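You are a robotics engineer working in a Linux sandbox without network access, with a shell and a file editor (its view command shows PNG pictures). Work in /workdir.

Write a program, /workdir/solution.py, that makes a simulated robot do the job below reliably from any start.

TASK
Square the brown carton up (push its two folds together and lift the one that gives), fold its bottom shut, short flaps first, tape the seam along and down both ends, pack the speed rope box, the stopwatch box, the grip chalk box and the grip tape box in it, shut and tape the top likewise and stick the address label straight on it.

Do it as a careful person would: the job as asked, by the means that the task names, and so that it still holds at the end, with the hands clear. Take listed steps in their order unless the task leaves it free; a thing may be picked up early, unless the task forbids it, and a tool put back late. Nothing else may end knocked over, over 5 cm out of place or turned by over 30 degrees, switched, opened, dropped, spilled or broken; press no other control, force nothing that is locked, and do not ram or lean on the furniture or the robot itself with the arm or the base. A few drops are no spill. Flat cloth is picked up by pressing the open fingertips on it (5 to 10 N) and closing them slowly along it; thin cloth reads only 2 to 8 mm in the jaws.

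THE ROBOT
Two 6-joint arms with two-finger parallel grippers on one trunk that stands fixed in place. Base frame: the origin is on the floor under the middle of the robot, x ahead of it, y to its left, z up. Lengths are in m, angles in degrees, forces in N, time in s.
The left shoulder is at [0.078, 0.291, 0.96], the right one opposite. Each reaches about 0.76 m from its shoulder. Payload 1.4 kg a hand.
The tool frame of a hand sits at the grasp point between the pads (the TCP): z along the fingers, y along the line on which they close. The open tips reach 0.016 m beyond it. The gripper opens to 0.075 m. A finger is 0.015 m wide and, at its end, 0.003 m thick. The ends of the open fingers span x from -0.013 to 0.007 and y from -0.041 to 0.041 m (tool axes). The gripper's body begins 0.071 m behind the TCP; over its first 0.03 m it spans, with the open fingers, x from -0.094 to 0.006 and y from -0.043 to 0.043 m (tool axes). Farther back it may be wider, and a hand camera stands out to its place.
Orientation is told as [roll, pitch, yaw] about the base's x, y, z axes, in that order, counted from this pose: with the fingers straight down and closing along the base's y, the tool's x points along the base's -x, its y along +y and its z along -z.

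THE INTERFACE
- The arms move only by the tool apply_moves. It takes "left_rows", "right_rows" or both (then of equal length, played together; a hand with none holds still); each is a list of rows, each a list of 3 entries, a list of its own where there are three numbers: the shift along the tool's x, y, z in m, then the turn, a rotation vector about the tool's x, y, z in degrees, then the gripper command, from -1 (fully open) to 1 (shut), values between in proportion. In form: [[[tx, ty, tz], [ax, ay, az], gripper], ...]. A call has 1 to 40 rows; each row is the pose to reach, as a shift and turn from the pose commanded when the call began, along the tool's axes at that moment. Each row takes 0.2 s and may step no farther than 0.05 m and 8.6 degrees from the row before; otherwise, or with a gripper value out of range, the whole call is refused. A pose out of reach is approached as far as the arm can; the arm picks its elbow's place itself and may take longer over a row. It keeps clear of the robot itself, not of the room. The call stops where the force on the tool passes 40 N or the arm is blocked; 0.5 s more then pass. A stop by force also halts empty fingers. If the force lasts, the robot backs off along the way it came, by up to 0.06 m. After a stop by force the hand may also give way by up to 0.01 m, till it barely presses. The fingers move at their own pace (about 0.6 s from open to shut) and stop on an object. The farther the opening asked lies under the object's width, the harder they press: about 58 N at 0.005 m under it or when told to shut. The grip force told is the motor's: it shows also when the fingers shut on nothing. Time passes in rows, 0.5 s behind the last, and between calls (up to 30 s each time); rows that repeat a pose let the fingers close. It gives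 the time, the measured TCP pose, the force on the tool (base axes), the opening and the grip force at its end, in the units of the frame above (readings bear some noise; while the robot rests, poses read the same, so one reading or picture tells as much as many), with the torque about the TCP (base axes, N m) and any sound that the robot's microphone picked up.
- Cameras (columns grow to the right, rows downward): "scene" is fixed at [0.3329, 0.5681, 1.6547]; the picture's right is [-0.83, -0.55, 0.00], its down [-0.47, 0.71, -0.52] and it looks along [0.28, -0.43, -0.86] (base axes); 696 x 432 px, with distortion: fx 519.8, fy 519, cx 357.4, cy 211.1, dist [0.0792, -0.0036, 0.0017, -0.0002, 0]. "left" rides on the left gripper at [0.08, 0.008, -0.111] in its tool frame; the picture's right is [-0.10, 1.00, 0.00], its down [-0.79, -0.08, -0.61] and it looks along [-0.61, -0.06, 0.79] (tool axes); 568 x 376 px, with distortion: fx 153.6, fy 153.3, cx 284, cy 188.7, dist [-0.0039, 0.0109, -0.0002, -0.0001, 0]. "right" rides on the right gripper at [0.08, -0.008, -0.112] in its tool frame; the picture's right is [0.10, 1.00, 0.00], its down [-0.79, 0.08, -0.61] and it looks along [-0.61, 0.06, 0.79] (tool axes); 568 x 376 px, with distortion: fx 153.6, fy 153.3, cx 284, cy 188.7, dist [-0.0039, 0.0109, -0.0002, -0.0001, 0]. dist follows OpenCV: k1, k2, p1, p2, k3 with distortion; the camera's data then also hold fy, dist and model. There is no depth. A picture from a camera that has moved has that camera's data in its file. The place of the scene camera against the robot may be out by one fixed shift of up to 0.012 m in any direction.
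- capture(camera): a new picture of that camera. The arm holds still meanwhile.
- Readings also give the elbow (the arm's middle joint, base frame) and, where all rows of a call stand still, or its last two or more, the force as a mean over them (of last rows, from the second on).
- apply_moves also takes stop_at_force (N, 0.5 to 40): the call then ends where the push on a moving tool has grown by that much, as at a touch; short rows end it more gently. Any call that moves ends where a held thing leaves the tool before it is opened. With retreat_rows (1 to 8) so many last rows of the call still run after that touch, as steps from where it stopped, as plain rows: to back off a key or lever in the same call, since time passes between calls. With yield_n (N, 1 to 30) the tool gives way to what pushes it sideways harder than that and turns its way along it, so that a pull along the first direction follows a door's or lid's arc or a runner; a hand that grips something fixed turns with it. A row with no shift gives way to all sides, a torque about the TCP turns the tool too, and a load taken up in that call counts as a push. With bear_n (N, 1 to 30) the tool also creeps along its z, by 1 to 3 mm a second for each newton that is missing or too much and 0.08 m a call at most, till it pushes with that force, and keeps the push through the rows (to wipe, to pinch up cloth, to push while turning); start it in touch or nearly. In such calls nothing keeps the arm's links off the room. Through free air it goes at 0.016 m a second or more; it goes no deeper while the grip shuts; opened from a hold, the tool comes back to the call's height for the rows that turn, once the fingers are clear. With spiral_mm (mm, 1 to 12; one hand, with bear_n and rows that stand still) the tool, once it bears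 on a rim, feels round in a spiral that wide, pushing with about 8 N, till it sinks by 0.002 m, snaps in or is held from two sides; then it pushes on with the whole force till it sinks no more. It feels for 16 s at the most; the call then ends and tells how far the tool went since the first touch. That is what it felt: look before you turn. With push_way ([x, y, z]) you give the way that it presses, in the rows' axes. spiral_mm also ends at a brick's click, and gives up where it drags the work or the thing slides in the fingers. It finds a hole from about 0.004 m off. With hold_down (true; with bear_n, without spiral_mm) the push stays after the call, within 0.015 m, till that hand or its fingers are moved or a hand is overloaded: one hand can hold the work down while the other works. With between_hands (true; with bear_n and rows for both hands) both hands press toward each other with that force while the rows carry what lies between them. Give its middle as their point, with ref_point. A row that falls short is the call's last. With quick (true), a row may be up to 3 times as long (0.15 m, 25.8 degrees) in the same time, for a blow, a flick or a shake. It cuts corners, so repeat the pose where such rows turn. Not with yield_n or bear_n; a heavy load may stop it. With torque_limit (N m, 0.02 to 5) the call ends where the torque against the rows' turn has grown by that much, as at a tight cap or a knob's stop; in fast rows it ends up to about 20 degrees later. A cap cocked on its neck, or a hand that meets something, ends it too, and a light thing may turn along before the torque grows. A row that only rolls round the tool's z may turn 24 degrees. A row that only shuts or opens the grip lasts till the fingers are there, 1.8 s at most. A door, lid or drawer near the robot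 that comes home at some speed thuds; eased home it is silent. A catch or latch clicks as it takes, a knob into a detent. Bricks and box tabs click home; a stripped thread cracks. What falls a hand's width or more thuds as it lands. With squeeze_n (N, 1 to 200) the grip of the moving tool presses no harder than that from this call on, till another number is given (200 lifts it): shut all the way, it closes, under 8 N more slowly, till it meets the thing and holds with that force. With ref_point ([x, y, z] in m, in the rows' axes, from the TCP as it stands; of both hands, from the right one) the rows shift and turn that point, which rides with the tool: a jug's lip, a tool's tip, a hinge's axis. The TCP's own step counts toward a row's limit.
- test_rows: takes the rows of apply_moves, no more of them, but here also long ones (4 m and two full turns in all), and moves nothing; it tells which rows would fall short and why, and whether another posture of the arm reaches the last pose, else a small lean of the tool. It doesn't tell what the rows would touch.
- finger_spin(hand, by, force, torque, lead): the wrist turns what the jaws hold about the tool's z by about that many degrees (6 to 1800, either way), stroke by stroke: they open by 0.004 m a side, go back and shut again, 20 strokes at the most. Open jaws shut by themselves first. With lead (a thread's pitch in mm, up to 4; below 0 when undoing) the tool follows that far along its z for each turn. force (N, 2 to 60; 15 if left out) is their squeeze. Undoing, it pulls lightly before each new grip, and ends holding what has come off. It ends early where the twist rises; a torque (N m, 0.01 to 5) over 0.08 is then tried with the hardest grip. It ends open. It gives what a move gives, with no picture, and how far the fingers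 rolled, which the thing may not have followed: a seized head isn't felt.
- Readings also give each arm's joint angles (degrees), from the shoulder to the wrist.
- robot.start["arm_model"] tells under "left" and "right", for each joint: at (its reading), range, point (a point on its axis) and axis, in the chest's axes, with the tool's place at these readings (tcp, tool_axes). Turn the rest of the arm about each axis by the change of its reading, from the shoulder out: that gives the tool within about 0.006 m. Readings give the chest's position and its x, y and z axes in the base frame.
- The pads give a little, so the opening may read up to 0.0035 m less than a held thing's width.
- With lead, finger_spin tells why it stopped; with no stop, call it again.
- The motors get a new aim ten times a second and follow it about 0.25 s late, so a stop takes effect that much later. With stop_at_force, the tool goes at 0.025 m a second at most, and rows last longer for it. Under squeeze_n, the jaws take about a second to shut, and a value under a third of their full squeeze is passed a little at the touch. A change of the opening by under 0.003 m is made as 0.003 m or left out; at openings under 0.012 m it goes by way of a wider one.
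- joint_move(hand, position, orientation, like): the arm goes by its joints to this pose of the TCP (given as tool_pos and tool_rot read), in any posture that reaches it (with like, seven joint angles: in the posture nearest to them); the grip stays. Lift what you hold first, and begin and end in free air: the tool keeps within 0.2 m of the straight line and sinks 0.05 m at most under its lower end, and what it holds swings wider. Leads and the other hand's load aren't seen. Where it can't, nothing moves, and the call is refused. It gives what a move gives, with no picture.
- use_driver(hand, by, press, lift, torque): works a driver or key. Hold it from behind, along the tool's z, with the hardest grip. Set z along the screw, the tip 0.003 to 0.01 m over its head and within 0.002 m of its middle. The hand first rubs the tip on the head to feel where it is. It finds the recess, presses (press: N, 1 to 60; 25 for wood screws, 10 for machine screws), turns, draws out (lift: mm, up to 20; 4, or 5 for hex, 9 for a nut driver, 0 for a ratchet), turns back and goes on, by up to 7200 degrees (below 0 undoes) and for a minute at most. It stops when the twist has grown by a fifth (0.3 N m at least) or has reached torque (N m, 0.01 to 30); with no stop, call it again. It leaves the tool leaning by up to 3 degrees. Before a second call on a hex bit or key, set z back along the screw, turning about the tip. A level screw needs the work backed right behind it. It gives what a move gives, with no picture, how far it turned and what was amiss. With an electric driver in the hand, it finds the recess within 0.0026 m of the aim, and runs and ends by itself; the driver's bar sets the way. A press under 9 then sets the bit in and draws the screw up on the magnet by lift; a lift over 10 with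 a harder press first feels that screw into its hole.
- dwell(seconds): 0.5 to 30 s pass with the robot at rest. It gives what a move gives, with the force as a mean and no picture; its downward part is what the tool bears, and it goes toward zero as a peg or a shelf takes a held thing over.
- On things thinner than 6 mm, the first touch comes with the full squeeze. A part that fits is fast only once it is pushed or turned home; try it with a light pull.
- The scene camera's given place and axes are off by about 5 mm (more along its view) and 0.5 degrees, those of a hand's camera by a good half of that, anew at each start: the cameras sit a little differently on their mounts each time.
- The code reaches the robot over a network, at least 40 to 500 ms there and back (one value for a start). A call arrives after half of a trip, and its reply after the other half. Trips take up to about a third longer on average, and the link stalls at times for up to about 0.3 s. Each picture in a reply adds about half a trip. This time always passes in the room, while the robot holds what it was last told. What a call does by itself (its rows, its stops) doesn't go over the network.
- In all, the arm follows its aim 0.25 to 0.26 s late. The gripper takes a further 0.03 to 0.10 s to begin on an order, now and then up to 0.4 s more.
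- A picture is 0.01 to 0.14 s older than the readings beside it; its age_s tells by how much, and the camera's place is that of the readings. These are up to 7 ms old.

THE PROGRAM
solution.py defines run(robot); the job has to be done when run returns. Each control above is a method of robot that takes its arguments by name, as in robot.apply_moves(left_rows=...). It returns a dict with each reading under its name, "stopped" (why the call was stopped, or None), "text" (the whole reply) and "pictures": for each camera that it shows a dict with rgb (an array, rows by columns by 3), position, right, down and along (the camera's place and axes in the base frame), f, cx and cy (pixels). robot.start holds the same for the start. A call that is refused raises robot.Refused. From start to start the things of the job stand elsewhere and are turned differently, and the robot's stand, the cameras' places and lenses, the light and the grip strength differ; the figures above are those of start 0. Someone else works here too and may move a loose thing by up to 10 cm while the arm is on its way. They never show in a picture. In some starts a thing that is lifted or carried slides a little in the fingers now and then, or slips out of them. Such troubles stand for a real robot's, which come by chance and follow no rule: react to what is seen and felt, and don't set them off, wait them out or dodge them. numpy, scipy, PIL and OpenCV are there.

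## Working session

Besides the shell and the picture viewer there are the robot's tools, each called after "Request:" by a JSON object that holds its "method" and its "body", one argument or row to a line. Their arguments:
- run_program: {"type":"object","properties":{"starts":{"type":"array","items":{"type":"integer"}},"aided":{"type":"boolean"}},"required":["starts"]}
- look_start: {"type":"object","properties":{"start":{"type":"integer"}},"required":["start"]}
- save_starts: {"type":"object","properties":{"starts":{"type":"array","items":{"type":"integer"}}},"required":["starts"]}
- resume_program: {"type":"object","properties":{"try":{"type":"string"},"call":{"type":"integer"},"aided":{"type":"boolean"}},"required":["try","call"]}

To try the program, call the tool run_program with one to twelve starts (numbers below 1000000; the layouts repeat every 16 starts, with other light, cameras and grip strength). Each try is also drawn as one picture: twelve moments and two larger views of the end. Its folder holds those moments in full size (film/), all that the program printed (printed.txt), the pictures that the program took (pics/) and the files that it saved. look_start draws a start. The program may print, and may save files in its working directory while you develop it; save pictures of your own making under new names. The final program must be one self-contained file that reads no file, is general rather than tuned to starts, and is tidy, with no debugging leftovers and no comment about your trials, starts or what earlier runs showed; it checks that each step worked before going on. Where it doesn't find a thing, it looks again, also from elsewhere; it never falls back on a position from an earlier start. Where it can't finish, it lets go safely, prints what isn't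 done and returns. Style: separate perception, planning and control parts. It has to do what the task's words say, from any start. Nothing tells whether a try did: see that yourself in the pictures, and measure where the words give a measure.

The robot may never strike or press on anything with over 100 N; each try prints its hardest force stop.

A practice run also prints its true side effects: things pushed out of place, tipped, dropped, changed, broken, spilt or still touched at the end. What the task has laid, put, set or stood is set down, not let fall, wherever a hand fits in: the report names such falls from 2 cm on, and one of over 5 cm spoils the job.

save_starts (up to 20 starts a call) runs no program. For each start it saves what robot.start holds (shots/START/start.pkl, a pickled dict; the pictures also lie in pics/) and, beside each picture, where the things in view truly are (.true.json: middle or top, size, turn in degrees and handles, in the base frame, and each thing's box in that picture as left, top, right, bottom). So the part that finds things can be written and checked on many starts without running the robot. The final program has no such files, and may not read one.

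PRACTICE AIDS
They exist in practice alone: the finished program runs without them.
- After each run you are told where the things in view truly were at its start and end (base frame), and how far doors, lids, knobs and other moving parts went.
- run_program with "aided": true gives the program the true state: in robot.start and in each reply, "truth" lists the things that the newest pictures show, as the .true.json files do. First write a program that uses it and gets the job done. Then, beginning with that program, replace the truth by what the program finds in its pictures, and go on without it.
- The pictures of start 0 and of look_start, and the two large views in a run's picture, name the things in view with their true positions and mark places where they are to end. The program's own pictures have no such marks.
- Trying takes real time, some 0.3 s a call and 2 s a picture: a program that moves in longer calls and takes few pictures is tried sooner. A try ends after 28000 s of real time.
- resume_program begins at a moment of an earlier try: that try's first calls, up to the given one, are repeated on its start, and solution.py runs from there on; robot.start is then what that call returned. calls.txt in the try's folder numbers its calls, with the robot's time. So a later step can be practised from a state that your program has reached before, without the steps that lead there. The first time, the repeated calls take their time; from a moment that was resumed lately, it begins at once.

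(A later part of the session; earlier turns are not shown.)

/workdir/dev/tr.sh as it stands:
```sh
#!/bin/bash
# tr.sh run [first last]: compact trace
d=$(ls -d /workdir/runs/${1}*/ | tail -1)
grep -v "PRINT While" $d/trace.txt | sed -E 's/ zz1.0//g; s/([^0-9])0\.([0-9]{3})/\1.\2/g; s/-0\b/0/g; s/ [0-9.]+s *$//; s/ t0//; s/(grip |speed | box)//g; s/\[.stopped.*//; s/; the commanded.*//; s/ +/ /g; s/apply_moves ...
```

Request:
{"method": "run_program", "body": {
  "starts": [2,4,5,6,7,8,9,10],
  "aided": true
}}

```text
start 2: the program ran to its end; ended at 1728 s after 762 calls; force stops 6, the hardest at 53 N; side effects: none; picture: runs/102_start2/film.png
truly, at the start (base frame, m): brown carton middle [0.435, -0.045, 0.724], turned -90.0 degrees; speed rope box middle [0.387, 0.276, 0.738], turned 138.0 degrees; brown carton inside top [0.393, -0.045, 0.8], turned -90.0 degrees; stopwatch box middle [0.434, 0.149, 0.734], turned 12.0 degrees; grip chalk box middle [0.543, 0.303, 0.738], turned 156.0 degrees; grip tape box middle [0.623, 0.078, 0.738], turned -139.0 degrees; address label middle [0.636, -0.31, 0.795], turned -90.0 degrees; brown carton back bottom flap middle [0.349, -0.195, 0.733], turned to 0.0 degrees (shut 90.0, open 0.0); brown carton back wall middle [0.435, -0.195, 0.733], turned to 178.0 degrees (shut 90.0, open 0.0); brown carton front bottom flap middle [0.349, -0.045, 0.724], turned to 0.0 degrees (shut 90.0, open 0.0); brown carton left bottom flap middle [0.353, -0.02, 0.73], turned to 0.0 degrees (shut 90.0, open 0.0); brown carton left wall middle [0.435, -0.02, 0.73], turned to 2.0 degrees (shut 90.0, open 0.0); brown carton back top flap middle [0.521, -0.195, 0.733], turned to 0.0 degrees (shut 90.0, open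 0.0); brown carton front top flap middle [0.521, -0.045, 0.724], turned to 0.0 degrees (shut 90.0, open 0.0); brown carton left top flap middle [0.517, -0.02, 0.73], turned to 0.0 degrees (shut 90.0, open 0.0); red tape gun middle [0.464, -0.476, 0.749], turned 10.0 degrees
truly, at the end (base frame, m): brown carton middle [0.446, -0.294, 0.772], turned -173.0 degrees; speed rope box middle [0.429, -0.17, 0.747], turned -175.0 degrees; stopwatch box middle [0.436, -0.24, 0.775], turned -84.0 degrees; grip chalk box middle [0.492, -0.233, 0.747], turned 95.0 degrees; grip tape box middle [0.425, -0.244, 0.745], turned -88.0 degrees; address label middle [0.636, -0.31, 0.795], turned -90.0 degrees; brown carton back top flap middle [0.422, -0.106, 0.835], turned to -67.3 degrees (shut 90.0, open 0.0); brown carton front top flap middle [0.451, -0.328, 0.835], turned to -66.8 degrees (shut 90.0, open 0.0); brown carton right top flap middle [0.335, -0.23, 0.854], turned to -0.1 degrees (shut 90.0, open 0.0); brown carton back wall middle [0.427, -0.141, 0.772], turned to 90.5 degrees (shut 90.0, open 0.0); red tape gun middle [0.46, -0.421, 0.749], turned 58.0 degrees; brown carton left top flap middle [0.537, -0.205, 0.854], turned to 1.0 degrees (shut 90.0, open 0.0); brown carton right wall middle [0.335, -0.23, 0.772], turned to 89.5 degrees (shut 90.0, open 0.0); brown carton back bottom flap middle [0.431, -0.179, 0.724], turned to 90.0 degrees (shut 90.0, open 0.0); brown carton left wall middle [0.537, -0.205, 0.772], turned to 89.5 degrees (shut 90.0, open 0.0); brown carton right bottom flap middle [0.373, -0.225, 0.727], turned to 89.7 degrees (shut 90.0, open 0.0)
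truly, parts that move: brown carton back bottom flap turns from 90 (shut) to 0 (open) degrees: 0 at the start, -12.9 to 90.3 on the way, 90 at the end; brown carton back wall turns from 90 (shut) to 0 (open) degrees: 178 at the start, 45 to 178 on the way, 90.5 at the end; brown carton front bottom flap turns from 90 (shut) to 0 (open) degrees: 0 at the start, -9.8 to 90.3 on the way, 90 at the end; brown carton left bottom flap turns from 90 (shut) to 0 (open) degrees: 0 at the start, 0 to 132.9 on the way, 89.7 at the end; brown carton left wall turns from 90 (shut) to 0 (open) degrees: 2 at the start, 2 to 135 on the way, 89.5 at the end; brown carton back top flap turns from 90 (shut) to 0 (open) degrees: 0 at the start, -128.2 to 2 on the way, -67.3 at the end; brown carton front top flap turns from 90 (shut) to 0 (open) degrees: 0 at the start, -126 to 1.2 on the way, -66.8 at the end; brown carton left top flap turns from 90 (shut) to 0 (open) degrees: 0 at the start, 0 to 1.3 on the way, 1 at the end
While trying to bring the grip tape box within reach: the right hand cannot reach [0.624, 0.078, 0.746]
While trying to pack the grip tape box: stopped in row 7 (right hand): the force on the tool passed its limit at 44 N (the readings are from after the stop); the commanded pose is now the measured one
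While trying to bring the grip tape box within reach: the grip tape box has been moved
While trying to pack the grip tape box: a pose was out of reach
While trying to bring the grip tape box within reach: the grip tape box has been moved
While trying to pack the grip tape box: stopped in row 7 (right hand): the force on the tool passed its limit at 47 N (the readings are from after the stop); the commanded pose is now the measured one
While trying to bring the grip tape box within reach: the grip tape box has been moved
While trying to pack the stopwatch box: stopped in row 2 (right hand): the force on the tool passed its limit at 53 N (the readings are from after the stop); the commanded pose is now the measured one
While trying to bring the stopwatch box within reach: the stopwatch box has been moved
While trying to pack the stopwatch box: stopped in row 2 (right hand): the force on the tool passed its limit at 40 N (the readings are from after the stop); the commanded pose is now the measured one
While trying to bring the stopwatch box within reach: the stopwatch box has been moved
While trying to pack the stopwatch box: stopped in row 2 (right hand): the force on the tool passed its limit at 40 N (the readings are from after the stop); the commanded pose is now the measured one
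While trying to bring the stopwatch box within reach: the stopwatch box has been moved
While trying to pack the stopwatch box: stopped in row 2 (right hand): the force on the tool passed its limit at 40 N (the readings are from after the stop); the commanded pose is now the measured one
STOPPED could not pack the stopwatch box

start 4: the program ran to its end; ended at 1975 s after 903 calls; force stops 4, the hardest at 118 N; side effects: none; picture: runs/102_start4/film.png
truly, at the start (base frame, m): brown carton middle [0.519, -0.117, 0.724], turned -96.0 degrees; speed rope box middle [0.462, 0.234, 0.738], turned -10.0 degrees; brown carton inside top [0.477, -0.112, 0.8], turned -96.0 degrees; stopwatch box middle [0.499, 0.11, 0.734], turned 5.0 degrees; grip chalk box middle [0.677, 0.211, 0.738], turned -171.0 degrees; grip tape box middle [0.669, 0.11, 0.737], turned -22.0 degrees; address label middle [0.768, -0.39, 0.795], turned -82.0 degrees; red tape gun middle [0.551, -0.494, 0.749], turned 6.0 degrees; brown carton right bottom flap middle [0.42, -0.283, 0.726], turned to -0.0 degrees (shut 90.0, open 0.0); game ball middle [0.455, -0.815, 0.733], turned 90.0 degrees; brown carton back bottom flap middle [0.418, -0.257, 0.733], turned to 0.0 degrees (shut 90.0, open 0.0); brown carton back wall middle [0.504, -0.266, 0.733], turned to 178.0 degrees (shut 90.0, open 0.0); bearing clip middle [0.455, -0.879, 0.729], turned -90.0 degrees; rod grip middle [0.545, -0.842, 0.73], turned -32.0 degrees; brown carton back top flap middle [0.59, -0.275, 0.733], turned to 0.0 degrees (shut 90.0, open 0.0)
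truly, at the end (base frame, m): brown carton middle [0.329, -0.019, 0.772], turned 124.0 degrees; speed rope box middle [0.423, 0.059, 0.747], turned -56.0 degrees; stopwatch box middle [0.372, 0.014, 0.776], turned -147.0 degrees; grip chalk box middle [0.399, -0.034, 0.747], turned 34.0 degrees; address label middle [0.768, -0.39, 0.795], turned -82.0 degrees; brown carton left top flap middle [0.448, -0.057, 0.854], turned to 3.9 degrees (shut 90.0, open 0.0); brown carton right top flap middle [0.353, 0.083, 0.836], turned to 58.8 degrees (shut 90.0, open 0.0); brown carton front top flap middle [0.301, -0.038, 0.838], turned to -62.0 degrees (shut 90.0, open 0.0); brown carton left wall middle [0.449, -0.059, 0.772], turned to 89.2 degrees (shut 90.0, open 0.0); brown carton right wall middle [0.335, 0.11, 0.772], turned to 89.2 degrees (shut 90.0, open 0.0); brown carton back top flap middle [0.483, 0.088, 0.838], turned to -62.1 degrees (shut 90.0, open 0.0); brown carton back wall middle [0.455, 0.069, 0.772], turned to 90.8 degrees (shut 90.0, open 0.0); brown carton right bottom flap middle [0.357, 0.078, 0.727], turned to 89.7 degrees (shut 90.0, open 0.0); brown carton left bottom flap middle [0.428, -0.028, 0.727], turned to 89.7 degrees (shut 90.0, open 0.0); red tape gun middle [0.472, -0.423, 0.75], turned 56.0 degrees; carton leaflet middle [0.88, 0.003, 0.853], turned -101.0 degrees
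truly, parts that move: brown carton right bottom flap turns from 90 (shut) to 0 (open) degrees: -0 at the start, -0 to 135.3 on the way, 89.7 at the end; brown carton back bottom flap turns from 90 (shut) to 0 (open) degrees: 0 at the start, -11.5 to 90.3 on the way, 90 at the end; brown carton back wall turns from 90 (shut) to 0 (open) degrees: 178 at the start, 45 to 178 on the way, 90.8 at the end; brown carton back top flap turns from 90 (shut) to 0 (open) degrees: 0 at the start, -121 to 2.5 on the way, -62.1 at the end; brown carton front bottom flap turns from 90 (shut) to 0 (open) degrees: 0 at the start, -11.4 to 90.3 on the way, 90 at the end; brown carton left bottom flap turns from 90 (shut) to 0 (open) degrees: 0 at the start, 0 to 131.5 on the way, 89.7 at the end; brown carton left wall turns from 90 (shut) to 0 (open) degrees: 2 at the start, 2 to 135 on the way, 89.2 at the end; brown carton front top flap turns from 90 (shut) to 0 (open) degrees: 0 at the start, -120.1 to 1.2 on the way, -62 at the end
While trying to square the carton up: the fingers slipped off the folds
While trying to square the carton up: the fingers slipped off the folds
While trying to square the carton up: the fingers slipped off the folds
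While trying to square the carton up: the fingers slipped off the folds
While trying to square the carton up: stopped in row 12 (right hand): the held thing left the tool; the commanded pose is now the measured one
While trying to lay the tape gun ready: the tape gun has been moved
While trying to bring the grip chalk box within reach: the fingers did not get hold of the grip chalk box
While trying to bring the grip chalk box within reach: the grip chalk box has been moved
While trying to pack the grip tape box: stopped in row 7 (right hand): the force on the tool passed its limit at 50 N (the readings are from after the stop); the commanded pose is now the measured one
While trying to bring the grip tape box within reach: the grip tape box has been moved
While trying to pack the stopwatch box: stopped in row 2 (right hand): the force on the tool passed its limit at 118 N (the readings are from after the stop); the commanded pose is now the measured one
While trying to bring the stopwatch box within reach: the stopwatch box has been moved
While trying to pack the stopwatch box: stopped in row 2 (right hand): the force on the tool passed its limit at 93 N (the readings are from after the stop); the commanded pose is now the measured one
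While trying to bring the stopwatch box within reach: the stopwatch box has been moved
While trying to pack the stopwatch box: stopped in row 2 (right hand): the force on the tool passed its limit at 102 N (the readings are from after the stop); the commanded pose is now the measured one
While trying to bring the stopwatch box within reach: the stopwatch box has been moved
STOPPED could not fold the short flaps

start 5: the program ran to its end; ended at 1503 s after 607 calls; force stops 0; side effects: none; picture: runs/102_start5/film.png
truly, at the start (base frame, m): brown carton middle [0.406, -0.024, 0.724], turned -109.0 degrees; speed rope box middle [0.364, 0.33, 0.738], turned 129.0 degrees; brown carton inside top [0.367, -0.01, 0.8], turned -109.0 degrees; stopwatch box middle [0.37, 0.187, 0.735], turned 110.0 degrees; grip chalk box middle [0.507, 0.194, 0.738], turned -17.0 degrees; grip tape box middle [0.543, 0.324, 0.737], turned 36.0 degrees; address label middle [0.619, -0.237, 0.795], turned -106.0 degrees; brown carton back bottom flap middle [0.275, -0.137, 0.733], turned to 0.0 degrees (shut 90.0, open 0.0); brown carton back wall middle [0.357, -0.165, 0.733], turned to 178.0 degrees (shut 90.0, open 0.0); brown carton front bottom flap middle [0.325, 0.005, 0.724], turned to 0.0 degrees (shut 90.0, open 0.0); brown carton left bottom flap middle [0.337, 0.027, 0.73], turned to 0.0 degrees (shut 90.0, open 0.0); brown carton left wall middle [0.415, 0.0, 0.73], turned to 2.0 degrees (shut 90.0, open 0.0); brown carton back top flap middle [0.438, -0.194, 0.733], turned to 0.0 degrees (shut 90.0, open 0.0); brown carton front top flap middle [0.488, -0.052, 0.724], turned to 0.0 degrees (shut 90.0, open 0.0); brown carton left top flap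 middle [0.493, -0.027, 0.73], turned to 0.0 degrees (shut 90.0, open 0.0); label feeder middle [0.658, -0.248, 0.757], turned -106.0 degrees
truly, at the end (base frame, m): brown carton middle [0.47, -0.143, 0.772], turned -163.0 degrees; address label middle [0.619, -0.237, 0.795], turned -106.0 degrees; red tape gun middle [0.488, -0.467, 0.749], turned -4.0 degrees; brown carton front top flap middle [0.459, -0.106, 0.82], turned to 90.2 degrees (shut 90.0, open 0.0); brown carton right top flap middle [0.387, -0.088, 0.816], turned to 89.9 degrees (shut 90.0, open 0.0); brown carton right wall middle [0.35, -0.099, 0.772], turned to 89.8 degrees (shut 90.0, open 0.0); label feeder middle [0.658, -0.248, 0.757], turned -106.0 degrees; brown carton left top flap middle [0.509, -0.051, 0.816], turned to 89.9 degrees (shut 90.0, open 0.0); brown carton back top flap middle [0.436, -0.032, 0.82], turned to 90.2 degrees (shut 90.0, open 0.0); game ball middle [0.305, -0.715, 0.733], turned 90.0 degrees
truly, parts that move: brown carton back bottom flap turns from 90 (shut) to 0 (open) degrees: 0 at the start, -21.2 to 90.3 on the way, 90 at the end; brown carton back wall turns from 90 (shut) to 0 (open) degrees: 178 at the start, 45 to 178 on the way, 90.2 at the end; brown carton front bottom flap turns from 90 (shut) to 0 (open) degrees: 0 at the start, -11.2 to 90.3 on the way, 90 at the end; brown carton left bottom flap turns from 90 (shut) to 0 (open) degrees: 0 at the start, 0 to 136.1 on the way, 89.7 at the end; brown carton left wall turns from 90 (shut) to 0 (open) degrees: 2 at the start, 2 to 135 on the way, 89.8 at the end; brown carton back top flap turns from 90 (shut) to 0 (open) degrees: 0 at the start, -123.5 to 90.3 on the way, 90.2 at the end;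 brown carton front top flap turns from 90 (shut) to 0 (open) degrees: 0 at the start, -120.6 to 90.3 on the way, 90.2 at the end; brown carton left top flap turns from 90 (shut) to 0 (open) degrees: 0 at the start, 0 to 126.9 on the way, 89.9 at the end
While trying to stick the label on: the address label has slipped out of the fingers
DONE

start 6: the program ran to its end; ended at 1587 s after 657 calls; force stops 2, the hardest at 69 N; side effects: none; picture: runs/102_start6/film.png
truly, at the start (base frame, m): brown carton middle [0.398, 0.011, 0.724], turned -75.0 degrees; speed rope box middle [0.458, 0.352, 0.738], turned 28.0 degrees; brown carton inside top [0.357, 0.001, 0.8], turned -75.0 degrees; stopwatch box middle [0.324, 0.199, 0.734], turned -13.0 degrees; grip chalk box middle [0.277, 0.293, 0.738], turned 153.0 degrees; grip tape box middle [0.486, 0.231, 0.737], turned 42.0 degrees; address label middle [0.658, -0.239, 0.795], turned -85.0 degrees; brown carton front bottom flap middle [0.314, -0.01, 0.724], turned to 0.0 degrees (shut 90.0, open 0.0); brown carton left bottom flap middle [0.312, 0.015, 0.73], turned to 0.0 degrees (shut 90.0, open 0.0); brown carton back bottom flap middle [0.352, -0.155, 0.733], turned to 0.0 degrees (shut 90.0, open 0.0); brown carton left wall middle [0.392, 0.036, 0.73], turned to 2.0 degrees (shut 90.0, open 0.0); brown carton back wall middle [0.436, -0.134, 0.733], turned to 178.0 degrees (shut 90.0, open 0.0); brown carton left top flap middle [0.471, 0.057, 0.73], turned to 0.0 degrees (shut 90.0, open 0.0); brown carton front top flap middle [0.481, 0.033, 0.724], turned to 0.0 degrees (shut 90.0, open 0.0); brown carton back top flap middle [0.519, -0.112, 0.733], turned to 0.0 degrees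 (shut 90.0, open 0.0); red tape gun middle [0.401, -0.421, 0.749], turned 11.0 degrees
truly, at the end (base frame, m): brown carton middle [0.423, -0.164, 0.772], turned 145.0 degrees; speed rope box middle [0.482, -0.057, 0.747], turned -35.0 degrees; stopwatch box middle [0.45, -0.118, 0.778], turned -125.0 degrees; grip chalk box middle [0.491, -0.144, 0.747], turned 52.0 degrees; grip tape box middle [0.441, -0.114, 0.745], turned 55.0 degrees; address label middle [0.658, -0.239, 0.795], turned -85.0 degrees; brown carton front top flap middle [0.404, -0.192, 0.837], turned to -63.2 degrees (shut 90.0, open 0.0); brown carton left top flap middle [0.519, -0.137, 0.82], turned to 84.7 degrees (shut 90.0, open 0.0); brown carton right top flap middle [0.414, -0.065, 0.819], turned to 85.1 degrees (shut 90.0, open 0.0); brown carton back top flap middle [0.499, -0.055, 0.852], turned to 32.6 degrees (shut 90.0, open 0.0); brown carton left wall middle [0.551, -0.159, 0.772], turned to 89.8 degrees (shut 90.0, open 0.0); brown carton right wall middle [0.383, -0.043, 0.772], turned to 89.8 degrees (shut 90.0, open 0.0); brown carton right bottom flap middle [0.415, -0.065, 0.727], turned to 89.7 degrees (shut 90.0, open 0.0); brown carton back wall middle [0.511, -0.038, 0.772], turned to 90.2 degrees (shut 90.0, open 0.0); red tape gun middle [0.404, -0.413, 0.749], turned 60.0 degrees; label feeder middle [0.699, -0.236, 0.757], turned -85.0 degrees
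truly, parts that move: brown carton front bottom flap turns from 90 (shut) to 0 (open) degrees: 0 at the start, -11.2 to 90.3 on the way, 90 at the end; brown carton left bottom flap turns from 90 (shut) to 0 (open) degrees: 0 at the start, 0 to 129.9 on the way, 89.7 at the end; brown carton back bottom flap turns from 90 (shut) to 0 (open) degrees: 0 at the start, -7.6 to 90.3 on the way, 90 at the end; brown carton left wall turns from 90 (shut) to 0 (open) degrees: 2 at the start, 2 to 135 on the way, 89.8 at the end; brown carton back wall turns from 90 (shut) to 0 (open) degrees: 178 at the start, 45 to 178 on the way, 90.2 at the end; brown carton left top flap turns from 90 (shut) to 0 (open) degrees: 0 at the start, 0 to 128.1 on the way, 84.7 at the end; brown carton front top flap turns from 90 (shut) to 0 (open) degrees: 0 at the start, -122.4 to 2.1 on the way, -63.2 at the end; brown carton back top flap turns from 90 (shut) to 0 (open) degrees: 0 at the start, -120.6 to 90.3 on the way, 32.6 at the end
While trying to square the carton up: stopped in row 21 (right hand): the held thing left the tool; the commanded pose is now the measured one
While trying to pack the grip tape box: stopped in row 7 (right hand): the force on the tool passed its limit at 48 N (the readings are from after the stop); the commanded pose is now the measured one
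While trying to bring the grip tape box within reach: the grip tape box has been moved
While trying to pack the stopwatch box: stopped in row 2 (right hand): the force on the tool passed its limit at 69 N (the readings are from after the stop); the commanded pose is now the measured one
While trying to bring the stopwatch box within reach: the stopwatch box has been moved
While trying to fold the short flaps: stopped in row 4 (left hand): the arm was blocked (hand on something outside); the commanded pose is now the measured one
While trying to tape the seam: the left hand cannot reach [0.285, -0.176, 0.867]
While trying to tape the seam: the left hand cannot reach [0.285, -0.176, 0.867]
While trying to tape the seam: the left hand cannot reach [0.285, -0.176, 0.867]
STOPPED could not tape the seam

start 7: the program ran to its end; ended at 1820 s after 750 calls; force stops 2, the hardest at 48 N; side effects: none; picture: runs/102_start7/film.png
truly, at the start (base frame, m): brown carton middle [0.366, 0.0, 0.724], turned -72.0 degrees; speed rope box middle [0.295, 0.314, 0.738], turned -157.0 degrees; brown carton inside top [0.326, -0.013, 0.8], turned -72.0 degrees; stopwatch box middle [0.599, 0.151, 0.734], turned 96.0 degrees; grip chalk box middle [0.424, 0.28, 0.738], turned -72.0 degrees; grip tape box middle [0.588, 0.331, 0.737], turned -101.0 degrees; address label middle [0.627, -0.277, 0.795], turned -103.0 degrees; red tape gun middle [0.518, -0.465, 0.749], turned 2.0 degrees; game ball middle [0.305, -0.715, 0.733], turned 90.0 degrees; rod grip middle [0.395, -0.742, 0.73], turned -32.0 degrees; brown carton right bottom flap middle [0.342, -0.192, 0.726], turned to -0.0 degrees (shut 90.0, open 0.0); brown carton left wall middle [0.358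, 0.024, 0.73], turned to 2.0 degrees (shut 90.0, open 0.0); brown carton back bottom flap middle [0.331, -0.17, 0.733], turned to 0.0 degrees (shut 90.0, open 0.0); brown carton left top flap middle [0.436, 0.049, 0.73], turned to 0.0 degrees (shut 90.0, open 0.0); brown carton right wall middle [0.421, -0.167, 0.726], turned to 2.0 degrees (shut 90.0, open 0.0); brown carton left bottom flap middle [0.28, -0.002, 0.73], turned to 0.0 degrees (shut 90.0, open 0.0)
truly, at the end (base frame, m): brown carton middle [0.526, -0.15, 0.772], turned 166.0 degrees; address label middle [0.627, -0.277, 0.795], turned -103.0 degrees; red tape gun middle [0.517, -0.47, 0.749], turned 1.0 degrees; brown carton front top flap middle [0.536, -0.113, 0.82], turned to 90.2 degrees (shut 90.0, open 0.0); label feeder middle [0.666, -0.286, 0.757], turned -103.0 degrees; brown carton right top flap middle [0.484, -0.06, 0.817], turned to 90.0 degrees (shut 90.0, open 0.0); brown carton right wall middle [0.446, -0.05, 0.773], turned to 89.9 degrees (shut 90.0, open 0.0); brown carton back top flap middle [0.555, -0.038, 0.82], turned to 90.3 degrees (shut 90.0, open 0.0); game ball middle [0.305, -0.715, 0.733], turned 90.0 degrees
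truly, parts that move: brown carton right bottom flap turns from 90 (shut) to 0 (open) degrees: -0 at the start, -0 to 135.7 on the way, 89.7 at the end; brown carton left wall turns from 90 (shut) to 0 (open) degrees: 2 at the start, 2 to 135 on the way, 89.9 at the end; brown carton back bottom flap turns from 90 (shut) to 0 (open) degrees: 0 at the start, -12.2 to 90.3 on the way, 90 at the end; brown carton left top flap turns from 90 (shut) to 0 (open) degrees: 0 at the start, 0 to 130.1 on the way, 90 at the end; brown carton right wall turns from 90 (shut) to 0 (open) degrees: 2 at the start, 2 to 135 on the way, 89.9 at the end; brown carton left bottom flap turns from 90 (shut) to 0 (open) degrees: 0 at the start, 0 to 128.6 on the way, 89.7 at the end; brown carton back wall turns from 90 (shut) to 0 (open) degrees: 178 at the start, 45 to 178 on the way, 90.1 at the end; brown carton back top flap turns from 90 (shut) to 0 (open) degrees: 0 at the start, -129.2 to 90.3 on the way, 90.3 at the end
While trying to pack the grip tape box: stopped in row 7 (right hand): the force on the tool passed its limit at 43 N (the readings are from after the stop); the commanded pose is now the measured one
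While trying to bring the grip tape box within reach: the grip tape box has been moved
While trying to pack the grip tape box: stopped in row 6 (right hand): the force on the tool passed its limit at 48 N (the readings are from after the stop); the commanded pose is now the measured one
While trying to bring the grip tape box within reach: the grip tape box has been moved
While trying to fold the short flaps: stopped in row 4 (left hand): the arm was blocked (hand on something outside); the commanded pose is now the measured one
While trying to stick the label on: the address label has slipped out of the fingers
DONE

start 8: the program ran to its end; ended at 194 s after 102 calls; force stops 0; side effects: none; picture: runs/102_start8/film.png
truly, at the start (base frame, m): brown carton middle [0.39, 0.089, 0.724], turned -19.0 degrees; speed rope box middle [0.444, 0.363, 0.738], turned 121.0 degrees; brown carton inside top [0.377, 0.049, 0.8], turned -19.0 degrees; stopwatch box middle [0.288, 0.41, 0.734], turned 177.0 degrees; grip chalk box middle [0.266, 0.265, 0.738], turned -44.0 degrees; grip tape box middle [0.566, 0.263, 0.737], turned -171.0 degrees; address label middle [0.589, -0.187, 0.795], turned -101.0 degrees; red tape gun middle [0.516, -0.394, 0.749], turned 14.0 degrees; brown carton left top flap middle [0.393, 0.175, 0.73], turned to 0.0 degrees (shut 90.0, open 0.0); brown carton front top flap middle [0.418, 0.171, 0.724], turned to 0.0 degrees (shut 90.0, open 0.0); game ball middle [0.305, -0.665, 0.733], turned 90.0 degrees; rod grip middle [0.395, -0.692, 0.73], turned -32.0 degrees; brown carton left wall middle [0.367, 0.097, 0.73], turned to 2.0 degrees (shut 90.0, open 0.0); label feeder middle [0.629, -0.195, 0.757], turned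 -101.0 degrees; bearing clip middle [0.305, -0.729, 0.729], turned -90.0 degrees; striker rod middle [0.49, -0.742, 0.763], turned 90.0 degrees
truly, at the end (base frame, m): brown carton middle [0.388, 0.058, 0.724], turned -68.0 degrees; speed rope box middle [0.444, 0.363, 0.738], turned 121.0 degrees; brown carton inside top [0.349, 0.042, 0.8], turned -68.0 degrees; stopwatch box middle [0.288, 0.41, 0.734], turned 177.0 degrees; grip chalk box middle [0.266, 0.265, 0.738], turned -44.0 degrees; grip tape box middle [0.566, 0.263, 0.737], turned -171.0 degrees; address label middle [0.589, -0.188, 0.795], turned -101.0 degrees; brown carton back bottom flap middle [0.364, -0.114, 0.733], turned to 0.4 degrees (shut 90.0, open 0.0); brown carton back wall middle [0.444, -0.081, 0.733], turned to 178.0 degrees (shut 90.0, open 0.0); brown carton left wall middle [0.378, 0.081, 0.73], turned to 2.0 degrees (shut 90.0, open 0.0); brown carton left top flap middle [0.455, 0.112, 0.73], turned to 0.3 degrees (shut 90.0, open 0.0); brown carton front top flap middle [0.468, 0.09, 0.724], turned to 0.0 degrees (shut 90.0, open 0.0); brown carton back top flap middle [0.524, -0.049, 0.733], turned to -0.0 degrees (shut 90.0, open 0.0); brown carton left bottom flap middle [0.302, 0.05, 0.73], turned to -0.0 degrees (shut 90.0, open 0.0); brown carton front bottom flap middle [0.308, 0.025, 0.724], turned to 0.1 degrees (shut 90.0, open 0.0); label feeder middle [0.629, -0.195, 0.757], turned -101.0 degrees
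truly, parts that move: brown carton left top flap turns from 90 (shut) to 0 (open) degrees: 0 at the start, 0 to 0.4 on the way, 0.3 at the end; brown carton front top flap turns from 90 (shut) to 0 (open) degrees: 0 at the start, 0 to 0 on the way, 0 at the end; brown carton left wall turns from 90 (shut) to 0 (open) degrees: 2 at the start, 2 to 2 on the way, 2 at the end; brown carton back top flap turns from 90 (shut) to 0 (open) degrees: 0 at the start, 0 to 0 on the way, -0 at the end; brown carton left bottom flap turns from 90 (shut) to 0 (open) degrees: 0 at the start, 0 to 0 on the way, -0 at the end; brown carton back bottom flap turns from 90 (shut) to 0 (open) degrees: 0 at the start, 0 to 0.5 on the way, 0.4 at the end; brown carton front bottom flap turns from 90 (shut) to 0 (open) degrees: 0 at the start, 0 to 0.1 on the way, 0.1 at the end; brown carton back wall turns from 90 (shut) to 0 (open) degrees: 178 at the start, 178 to 178 on the way, 178 at the end
STOPPED could not move the carton

start 9: the program ran to its end; ended at 1748 s after 700 calls; force stops 2, the hardest at 41 N; side effects: none; picture: runs/102_start9/film.png
truly, at the start (base frame, m): brown carton middle [0.385, 0.005, 0.724], turned -90.0 degrees; speed rope box middle [0.447, 0.346, 0.738], turned 101.0 degrees; brown carton inside top [0.343, 0.005, 0.8], turned -90.0 degrees; stopwatch box middle [0.315, 0.2, 0.734], turned 3.0 degrees; grip chalk box middle [0.476, 0.181, 0.738], turned 15.0 degrees; grip tape box middle [0.598, 0.126, 0.737], turned -85.0 degrees; address label middle [0.586, -0.26, 0.795], turned -90.0 degrees; red tape gun middle [0.414, -0.426, 0.749], turned 10.0 degrees; brown carton left bottom flap middle [0.303, 0.03, 0.73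], turned to 0.0 degrees (shut 90.0, open 0.0); brown carton left wall middle [0.385, 0.03, 0.73], turned to 2.0 degrees (shut 90.0, open 0.0); brown carton front bottom flap middle [0.299, 0.005, 0.724], turned to 0.0 degrees (shut 90.0, open 0.0); brown carton left top flap middle [0.467, 0.03, 0.73], turned to 0.0 degrees (shut 90.0, open 0.0); brown carton front top flap middle [0.471, 0.005, 0.724], turned to 0.0 degrees (shut 90.0, open 0.0); brown carton right bottom flap middle [0.303, -0.17, 0.726], turned to -0.0 degrees (shut 90.0, open 0.0); game ball middle [0.305, -0.715, 0.733], turned 90.0 degrees; brown carton right wall middle [0.385, -0.17, 0.726], turned to 2.0 degrees (shut 90.0, open 0.0)
truly, at the end (base frame, m): brown carton middle [0.475, -0.137, 0.772], turned 145.0 degrees; speed rope box middle [0.542, -0.035, 0.747], turned -35.0 degrees; stopwatch box middle [0.504, -0.091, 0.775], turned -125.0 degrees; grip chalk box middle [0.559, -0.135, 0.747], turned -133.0 degrees; address label middle [0.586, -0.26, 0.795], turned -90.0 degrees; brown carton front top flap middle [0.455, -0.166, 0.835], turned to -66.9 degrees (shut 90.0, open 0.0); brown carton right top flap middle [0.466, -0.037, 0.82], turned to 84.9 degrees (shut 90.0, open 0.0); brown carton back top flap middle [0.552, -0.026, 0.853], turned to 29.3 degrees (shut 90.0, open 0.0); brown carton left top flap middle [0.571, -0.11, 0.82], turned to 83.8 degrees (shut 90.0, open 0.0); brown carton right wall middle [0.435, -0.015, 0.772], turned to 89.6 degrees (shut 90.0, open 0.0); brown carton left wall middle [0.602, -0.132, 0.772], turned to 89.6 degrees (shut 90.0, open 0.0); brown carton back wall middle [0.562, -0.01, 0.772], turned to 90.4 degrees (shut 90.0, open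 0.0); brown carton left bottom flap middle [0.571, -0.11, 0.727], turned to 89.7 degrees (shut 90.0, open 0.0); label feeder middle [0.626, -0.26, 0.757], turned -90.0 degrees; brown carton right bottom flap middle [0.466, -0.037, 0.727], turned to 89.7 degrees (shut 90.0, open 0.0); red tape gun middle [0.419, -0.416, 0.749], turned 60.0 degrees
truly, parts that move: brown carton left bottom flap turns from 90 (shut) to 0 (open) degrees: 0 at the start, 0 to 131.5 on the way, 89.7 at the end; brown carton left wall turns from 90 (shut) to 0 (open) degrees: 2 at the start, 2 to 135 on the way, 89.6 at the end; brown carton front bottom flap turns from 90 (shut) to 0 (open) degrees: 0 at the start, -10.1 to 90.3 on the way, 90 at the end; brown carton left top flap turns from 90 (shut) to 0 (open) degrees: 0 at the start, 0 to 127.2 on the way, 83.8 at the end; brown carton front top flap turns from 90 (shut) to 0 (open) degrees: 0 at the start, -125.5 to 1.8 on the way, -66.9 at the end; brown carton right bottom flap turns from 90 (shut) to 0 (open) degrees: -0 at the start, -0 to 138.6 on the way, 89.7 at the end; brown carton right wall turns from 90 (shut) to 0 (open) degrees: 2 at the start, 2 to 135 on the way, 89.6 at the end; brown carton back wall turns from 90 (shut) to 0 (open) degrees: 178 at the start, 45 to 178 on the way, 90.4 at the end
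While trying to pack the speed rope box: the fingers met something
While trying to pack the speed rope box: the speed rope box has been moved
While trying to pack the grip chalk box: stopped in row 6 (right hand): the held thing left the tool; the commanded pose is now the measured one
While trying to pack the grip tape box: stopped in row 7 (right hand): the force on the tool passed its limit at 41 N (the readings are from after the stop); the commanded pose is now the measured one
While trying to bring the grip tape box within reach: the grip tape box has been moved
While trying to pack the grip tape box: stopped in row 7 (right hand): the force on the tool passed its limit at 40 N (the readings are from after the stop); the commanded pose is now the measured one
While trying to bring the grip tape box within reach: the grip tape box has been moved
While trying to tape the seam: a pose was out of reach
While trying to tape the seam: a pose was out of reach
While trying to tape the seam: a pose was out of reach
STOPPED could not tape the seam

start 10: the program crashed; ended at 802 s after 323 calls; force stops 0; side effects: none; picture: runs/102_start10/film.png
truly, at the start (base frame, m): brown carton middle [0.423, -0.068, 0.724], turned -94.0 degrees; speed rope box middle [0.388, 0.155, 0.738], turned 1.0 degrees; brown carton inside top [0.381, -0.065, 0.8], turned -94.0 degrees; stopwatch box middle [0.612, 0.281, 0.734], turned -6.0 degrees; grip chalk box middle [0.568, 0.14, 0.738], turned 2.0 degrees; grip tape box middle [0.684, -0.065, 0.737], turned 67.0 degrees; address label middle [0.737, -0.311, 0.795], turned -117.0 degrees; brown carton back bottom flap middle [0.328, -0.212, 0.733], turned to 0.0 degrees (shut 90.0, open 0.0); brown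 carton back wall middle [0.414, -0.218, 0.733], turned to 178.0 degrees (shut 90.0, open 0.0); brown carton front bottom flap middle [0.337, -0.063, 0.724], turned to 0.0 degrees (shut 90.0, open 0.0); brown carton left bottom flap middle [0.343, -0.038, 0.73], turned to 0.0 degrees (shut 90.0, open 0.0); brown carton back top flap middle [0.5, -0.223, 0.733], turned to 0.0 degrees (shut 90.0, open 0.0); brown carton left wall middle [0.425, -0.043, 0.73], turned to 2.0 degrees (shut 90.0, open 0.0); brown carton front top flap middle [0.51, -0.073, 0.724], turned to 0.0 degrees (shut 90.0, open 0.0); brown carton left top flap middle [0.507, -0.048, 0.73], turned to 0.0 degrees (shut 90.0, open 0.0)
truly, at the end (base frame, m): brown carton middle [0.405, -0.295, 0.772], turned 179.0 degrees; speed rope box middle [0.388, 0.156, 0.738], turned 1.0 degrees; brown carton inside top [0.406, -0.218, 0.73], turned 179.0 degrees; stopwatch box middle [0.612, 0.281, 0.734], turned -6.0 degrees; grip chalk box middle [0.568, 0.14, 0.738], turned 2.0 degrees; grip tape box middle [0.684, -0.065, 0.737], turned 67.0 degrees; address label middle [0.737, -0.311, 0.795], turned -117.0 degrees; brown carton back top flap middle [0.408, -0.107, 0.837], turned to -63.2 degrees (shut 90.0, open 0.0); brown carton front top flap middle [0.404, -0.329, 0.838], turned to -61.5 degrees (shut 90.0, open 0.0); brown carton right top flap middle [0.304, -0.217, 0.854], turned to 0.2 degrees (shut 90.0, open 0.0); brown carton back wall middle [0.407, -0.141, 0.772], turned to 90.2 degrees (shut 90.0, open 0.0); brown carton left top flap middle [0.508, -0.22, 0.854], turned to 0.0 degrees (shut 90.0, open 0.0); brown carton right wall middle [0.304, -0.216, 0.772], turned to 89.8 degrees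 (shut 90.0, open 0.0); brown carton front bottom flap middle [0.406, -0.257, 0.724], turned to 90.1 degrees (shut 90.0, open 0.0); brown carton right bottom flap middle [0.342, -0.217, 0.728], turned to 89.8 degrees (shut 90.0, open 0.0); brown carton back bottom flap middle [0.407, -0.18, 0.724], turned to 90.1 degrees (shut 90.0, open 0.0)
truly, parts that move: brown carton back bottom flap turns from 90 (shut) to 0 (open) degrees: 0 at the start, -12.4 to 90.3 on the way, 90.1 at the end; brown carton back wall turns from 90 (shut) to 0 (open) degrees: 178 at the start, 45 to 178 on the way, 90.2 at the end; brown carton front bottom flap turns from 90 (shut) to 0 (open) degrees: 0 at the start, -11.3 to 90.3 on the way, 90.1 at the end; brown carton left bottom flap turns from 90 (shut) to 0 (open) degrees: 0 at the start, 0 to 133 on the way, 89.9 at the end; brown carton back top flap turns from 90 (shut) to 0 (open) degrees: 0 at the start, -121.7 to 2.7 on the way, -63.2 at the end; brown carton left wall turns from 90 (shut) to 0 (open) degrees: 2 at the start, 2 to 135 on the way, 89.8 at the end; brown carton front top flap turns from 90 (shut) to 0 (open) degrees: 0 at the start, -118.3 to 5.8 on the way, -61.5 at the end; brown carton left top flap turns from 90 (shut) to 0 (open) degrees: 0 at the start, 0 to 0 on the way, 0 at the end
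rozen runpy>", line 203, in _run_module_as_main
  File "<frozen runpy>", line 88, in _run_code
  File "solution.py", line 13, in run
    S.aid=True; full(robot)
                ~~~~^^^^^^^
  File "/workdir/dev/hooks.py", line 186, in full
    def full(robot,last=99): steps(begin(robot),0,last)
                             ~~~~~^^^^^^^^^^^^^^^^^^^^^
  File "/workdir/dev/hooks.py", line 178, in steps
    for what,step in sol.STEPS[first:last]: step(w)
                                            ~~~~^^^
  File "/workdir/dev/hooks.py", line 144, in g
    try: return f(w,*a,**k)
                ~^^^^^^^^^^
  File "/workdir/dev/src/40_skills.py", line 723, in pack
    worker.until(lambda: name in worker.packed, lambda: put_in(worker, name), f"pack the {name}", 4)
    ~~~~~~~~~~~~^^^^^^^^^^^^^^^^^^^^^^^^^^^^^^^^^^^^^^^^^^^^^^^^^^^^^^^^^^^^^^^^^^^^^^^^^^^^^^^^^^^^
  File "/workdir/dev/src/35_worker.py", line 47, in until
    act()
    ~~~^^
  File "/workdir/dev/src/40_skills.py", line 723, in <lambda>
    worker.until(lambda: name in worker.packed, lambda: put_in(worker, name), f"pack the {name}", 4)
                                                        ~~~~~~^^^^^^^^^^^^^^
  File "/workdir/dev/hooks.py", line 144, in g
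    try: return f(w,*a,**k)
                ~^^^^^^^^^^
  File "/workdir/dev/src/40_skills.py", line 667, in put_in
    hand_over(worker, name)
    ~~~~~~~~~^^^^^^^^^^^^^^
  File "/workdir/dev/hooks.py", line 144, in g
    try: return f(w,*a,**k)
                ~^^^^^^^^^^
  File "/workdir/dev/src/40_skills.py", line 660, in hand_over
    worker.until(lambda: worker.things[name] and planner.merit(name, facing_ahead(worker.things[name]), taking_needs) > 0.25, act,
    ~~~~~~~~~~~~^^^^^^^^^^^^^^^^^^^^^^^^^^^^^^^^^^^^^^^^^^^^^^^^^^^^^^^^^^^^^^^^^^^^^^^^^^^^^^^^^^^^^^^^^^^^^^^^^^^^^^^^^^^^^^^^^^
                 f"bring the {name} within reach", 7)
                 ^^^^^^^^^^^^^^^^^^^^^^^^^^^^^^^^^^^^
  File "/workdir/dev/src/35_worker.py", line 47, in until
    act()
    ~~~^^
  File "/workdir/dev/src/40_skills.py", line 657, in act
    wish = box_at(worker, name, max(0.38, mat_front(worker) + 0.05), worker.carton.pose.p[1] + 0.235, 0)
  File "/workdir/dev/src/40_skills.py", line 596, in box_at
    return box.but(pose=Pose((x, y, MAT + box.size[2] / 2), rz(yaw)))
           ^^^^^^^
AttributeError: 'NoneType' object has no attribute 'but'
```

```bash
cd /workdir
for k in 2 4 6 7 9; do echo == $k; dev/tr.sh 102_start$k | grep -E "put_in|FAILED in (put|part|shove)|cargo [^t]|cargo tape m|part_boxes" | cut -c1-140 | head -13; done
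```

```text
== 2
 326 769s put_in rope
 ~348 cargo rope moved [0. 0. 0.] [0. 0. 0.] sup0.51 ERR(tool) [ 4. -1. 2.] tilt 1 mine 0
 360 857s put_in chalk
 ~384 cargo chalk moved [-5. 0. 1.] [0. 1. 0.] sup0.59 ERR(tool) [0. 3. 2.] tilt 1 mine 1
 391 930s put_in tape
 ~427 cargo tape moved [-1. 1. 1.] [0. 0. 0.] sup0.65 ERR(tool) [0. 3. 1.] tilt 1 mine 0
 433 1030s part_boxes
 441 FAILED in part_boxes: stopped in row 7 (right hand): the force on the tool passed its limit at 44 N (the readings are from after the st
 441 FAILED in put_in: stopped in row 7 (right hand): the force on the tool passed its limit at 44 N (the readings are from after the stop)
 451 1060s put_in tape
 ~485 cargo tape moved [-4. 0. 0.] [0. 0. 1.] sup0.59 ERR(tool) [0. 2. 2.] tilt 0 mine 0
 490 1154s part_boxes
 498 FAILED in part_boxes: a pose was out of reach
== 4
 454 1003s put_in rope
 ~478 cargo rope moved [0. 0. 0.] [0. 0. 0.] sup0.59 ERR(tool) [ 1. -1. 4.] tilt 7 mine 7
 491 1094s put_in chalk
 ~540 cargo chalk moved [-8. 1. -4.] [0. 0. 0.] sup0.51 ERR(tool) [-2. 1. 3.] tilt 4 mine 3
 548 1216s put_in tape
 ~571 cargo tape moved [-3. 0. 2.] [0. 7. 0.] sup0.67 ERR(tool) [-1. 1. 3.] tilt 7 mine 7
 576 1285s part_boxes
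 584 FAILED in part_boxes: stopped in row 7 (right hand): the force on the tool passed its limit at 50 N (the readings are from after the st
 584 FAILED in put_in: stopped in row 7 (right hand): the force on the tool passed its limit at 50 N (the readings are from after the stop)
 592 1309s put_in tape
 ~626 cargo tape moved [-4. 1. -3.] [0. -1. 0.] sup0.58 ERR(tool) [-3. 1. 3.] tilt 0 mine 1
 631 1405s part_boxes
 640 1423s put_in stopwatch
== 6
 342 833s put_in rope
 ~364 cargo rope moved [0. 0. 0.] [0. 0. 0.] sup0.62 ERR(tool) [ 1. -2. 6.] tilt 0 mine 1
 374 922s put_in chalk
 ~396 cargo chalk moved [-3. 1. 1.] [0. 1. 0.] sup0.54 ERR(tool) [-1. 2. 2.] tilt 0 mine 1
 403 992s put_in tape
 ~425 cargo tape moved [-5. 0. -2.] [0. 0. 1.] sup0.49 ERR(tool) [1. 2. 3.] tilt 1 mine 0
 430 1060s part_boxes
 438 FAILED in part_boxes: stopped in row 7 (right hand): the force on the tool passed its limit at 48 N (the readings are from after the st
 438 FAILED in put_in: stopped in row 7 (right hand): the force on the tool passed its limit at 48 N (the readings are from after the stop)
 446 1085s put_in tape
 ~479 cargo tape moved [-4. 1. -2.] [0. 0. 0.] sup0.46 ERR(tool) [0. 2. 2.] tilt 1 mine 0
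 484 1181s part_boxes
 492 1198s put_in stopwatch
== 7
 354 825s put_in rope
 ~376 cargo rope moved [0. 0. 0.] [0. 0. 0.] sup0.61 ERR(tool) [ 1. -2. 2.] tilt 1 mine 1
 389 916s put_in chalk
 ~411 cargo chalk moved [-1. 1. 0.] [0. 0. 0.] sup0.56 ERR(tool) [-2. 3. 3.] tilt 0 mine 0
 418 986s put_in tape
 ~440 cargo tape moved [-1. 0. 0.] [0. 0. 0.] sup0.59 ERR(tool) [-2. 3. 2.] tilt 1 mine 0
 445 1056s part_boxes
 453 FAILED in part_boxes: stopped in row 7 (right hand): the force on the tool passed its limit at 43 N (the readings are from after the st
 453 FAILED in put_in: stopped in row 7 (right hand): the force on the tool passed its limit at 43 N (the readings are from after the stop)
 463 1088s put_in tape
 ~497 cargo tape moved [-2. 0. -1.] [ 0. 0. 0.] sup0.55 ERR(tool) [0. 3. 2.] tilt 0 mine 0
 502 1184s part_boxes
 510 FAILED in part_boxes: stopped in row 6 (right hand): the force on the tool passed its limit at 48 N (the readings are from after the st
== 9
 330 828s put_in rope
 346 FAILED in put_in: the fingers met something
 355 890s put_in rope
 357 FAILED in put_in: the rope has been moved
 365 910s put_in rope
 ~376 cargo rope moved [0. 0. 0.] [0. 0. 0.] sup0.57 ERR(tool) [ 5. -1. 8.] tilt 0 mine 1
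 388 977s put_in chalk
 408 FAILED in put_in: stopped in row 6 (right hand): the held thing left the tool
 417 1042s put_in chalk
 ~428 cargo chalk moved [-2. 0. -4.] [0. 1. 0.] sup0.54 ERR(tool) [2. 2. 1.] tilt 0 mine 1
 435 1089s put_in tape
 ~457 cargo tape moved [-2. 0. -1.] [ 0. 0. 0.] sup0.47 ERR(tool) [0. 3. 1.] tilt 1 mine 0
 462 1161s part_boxes
```

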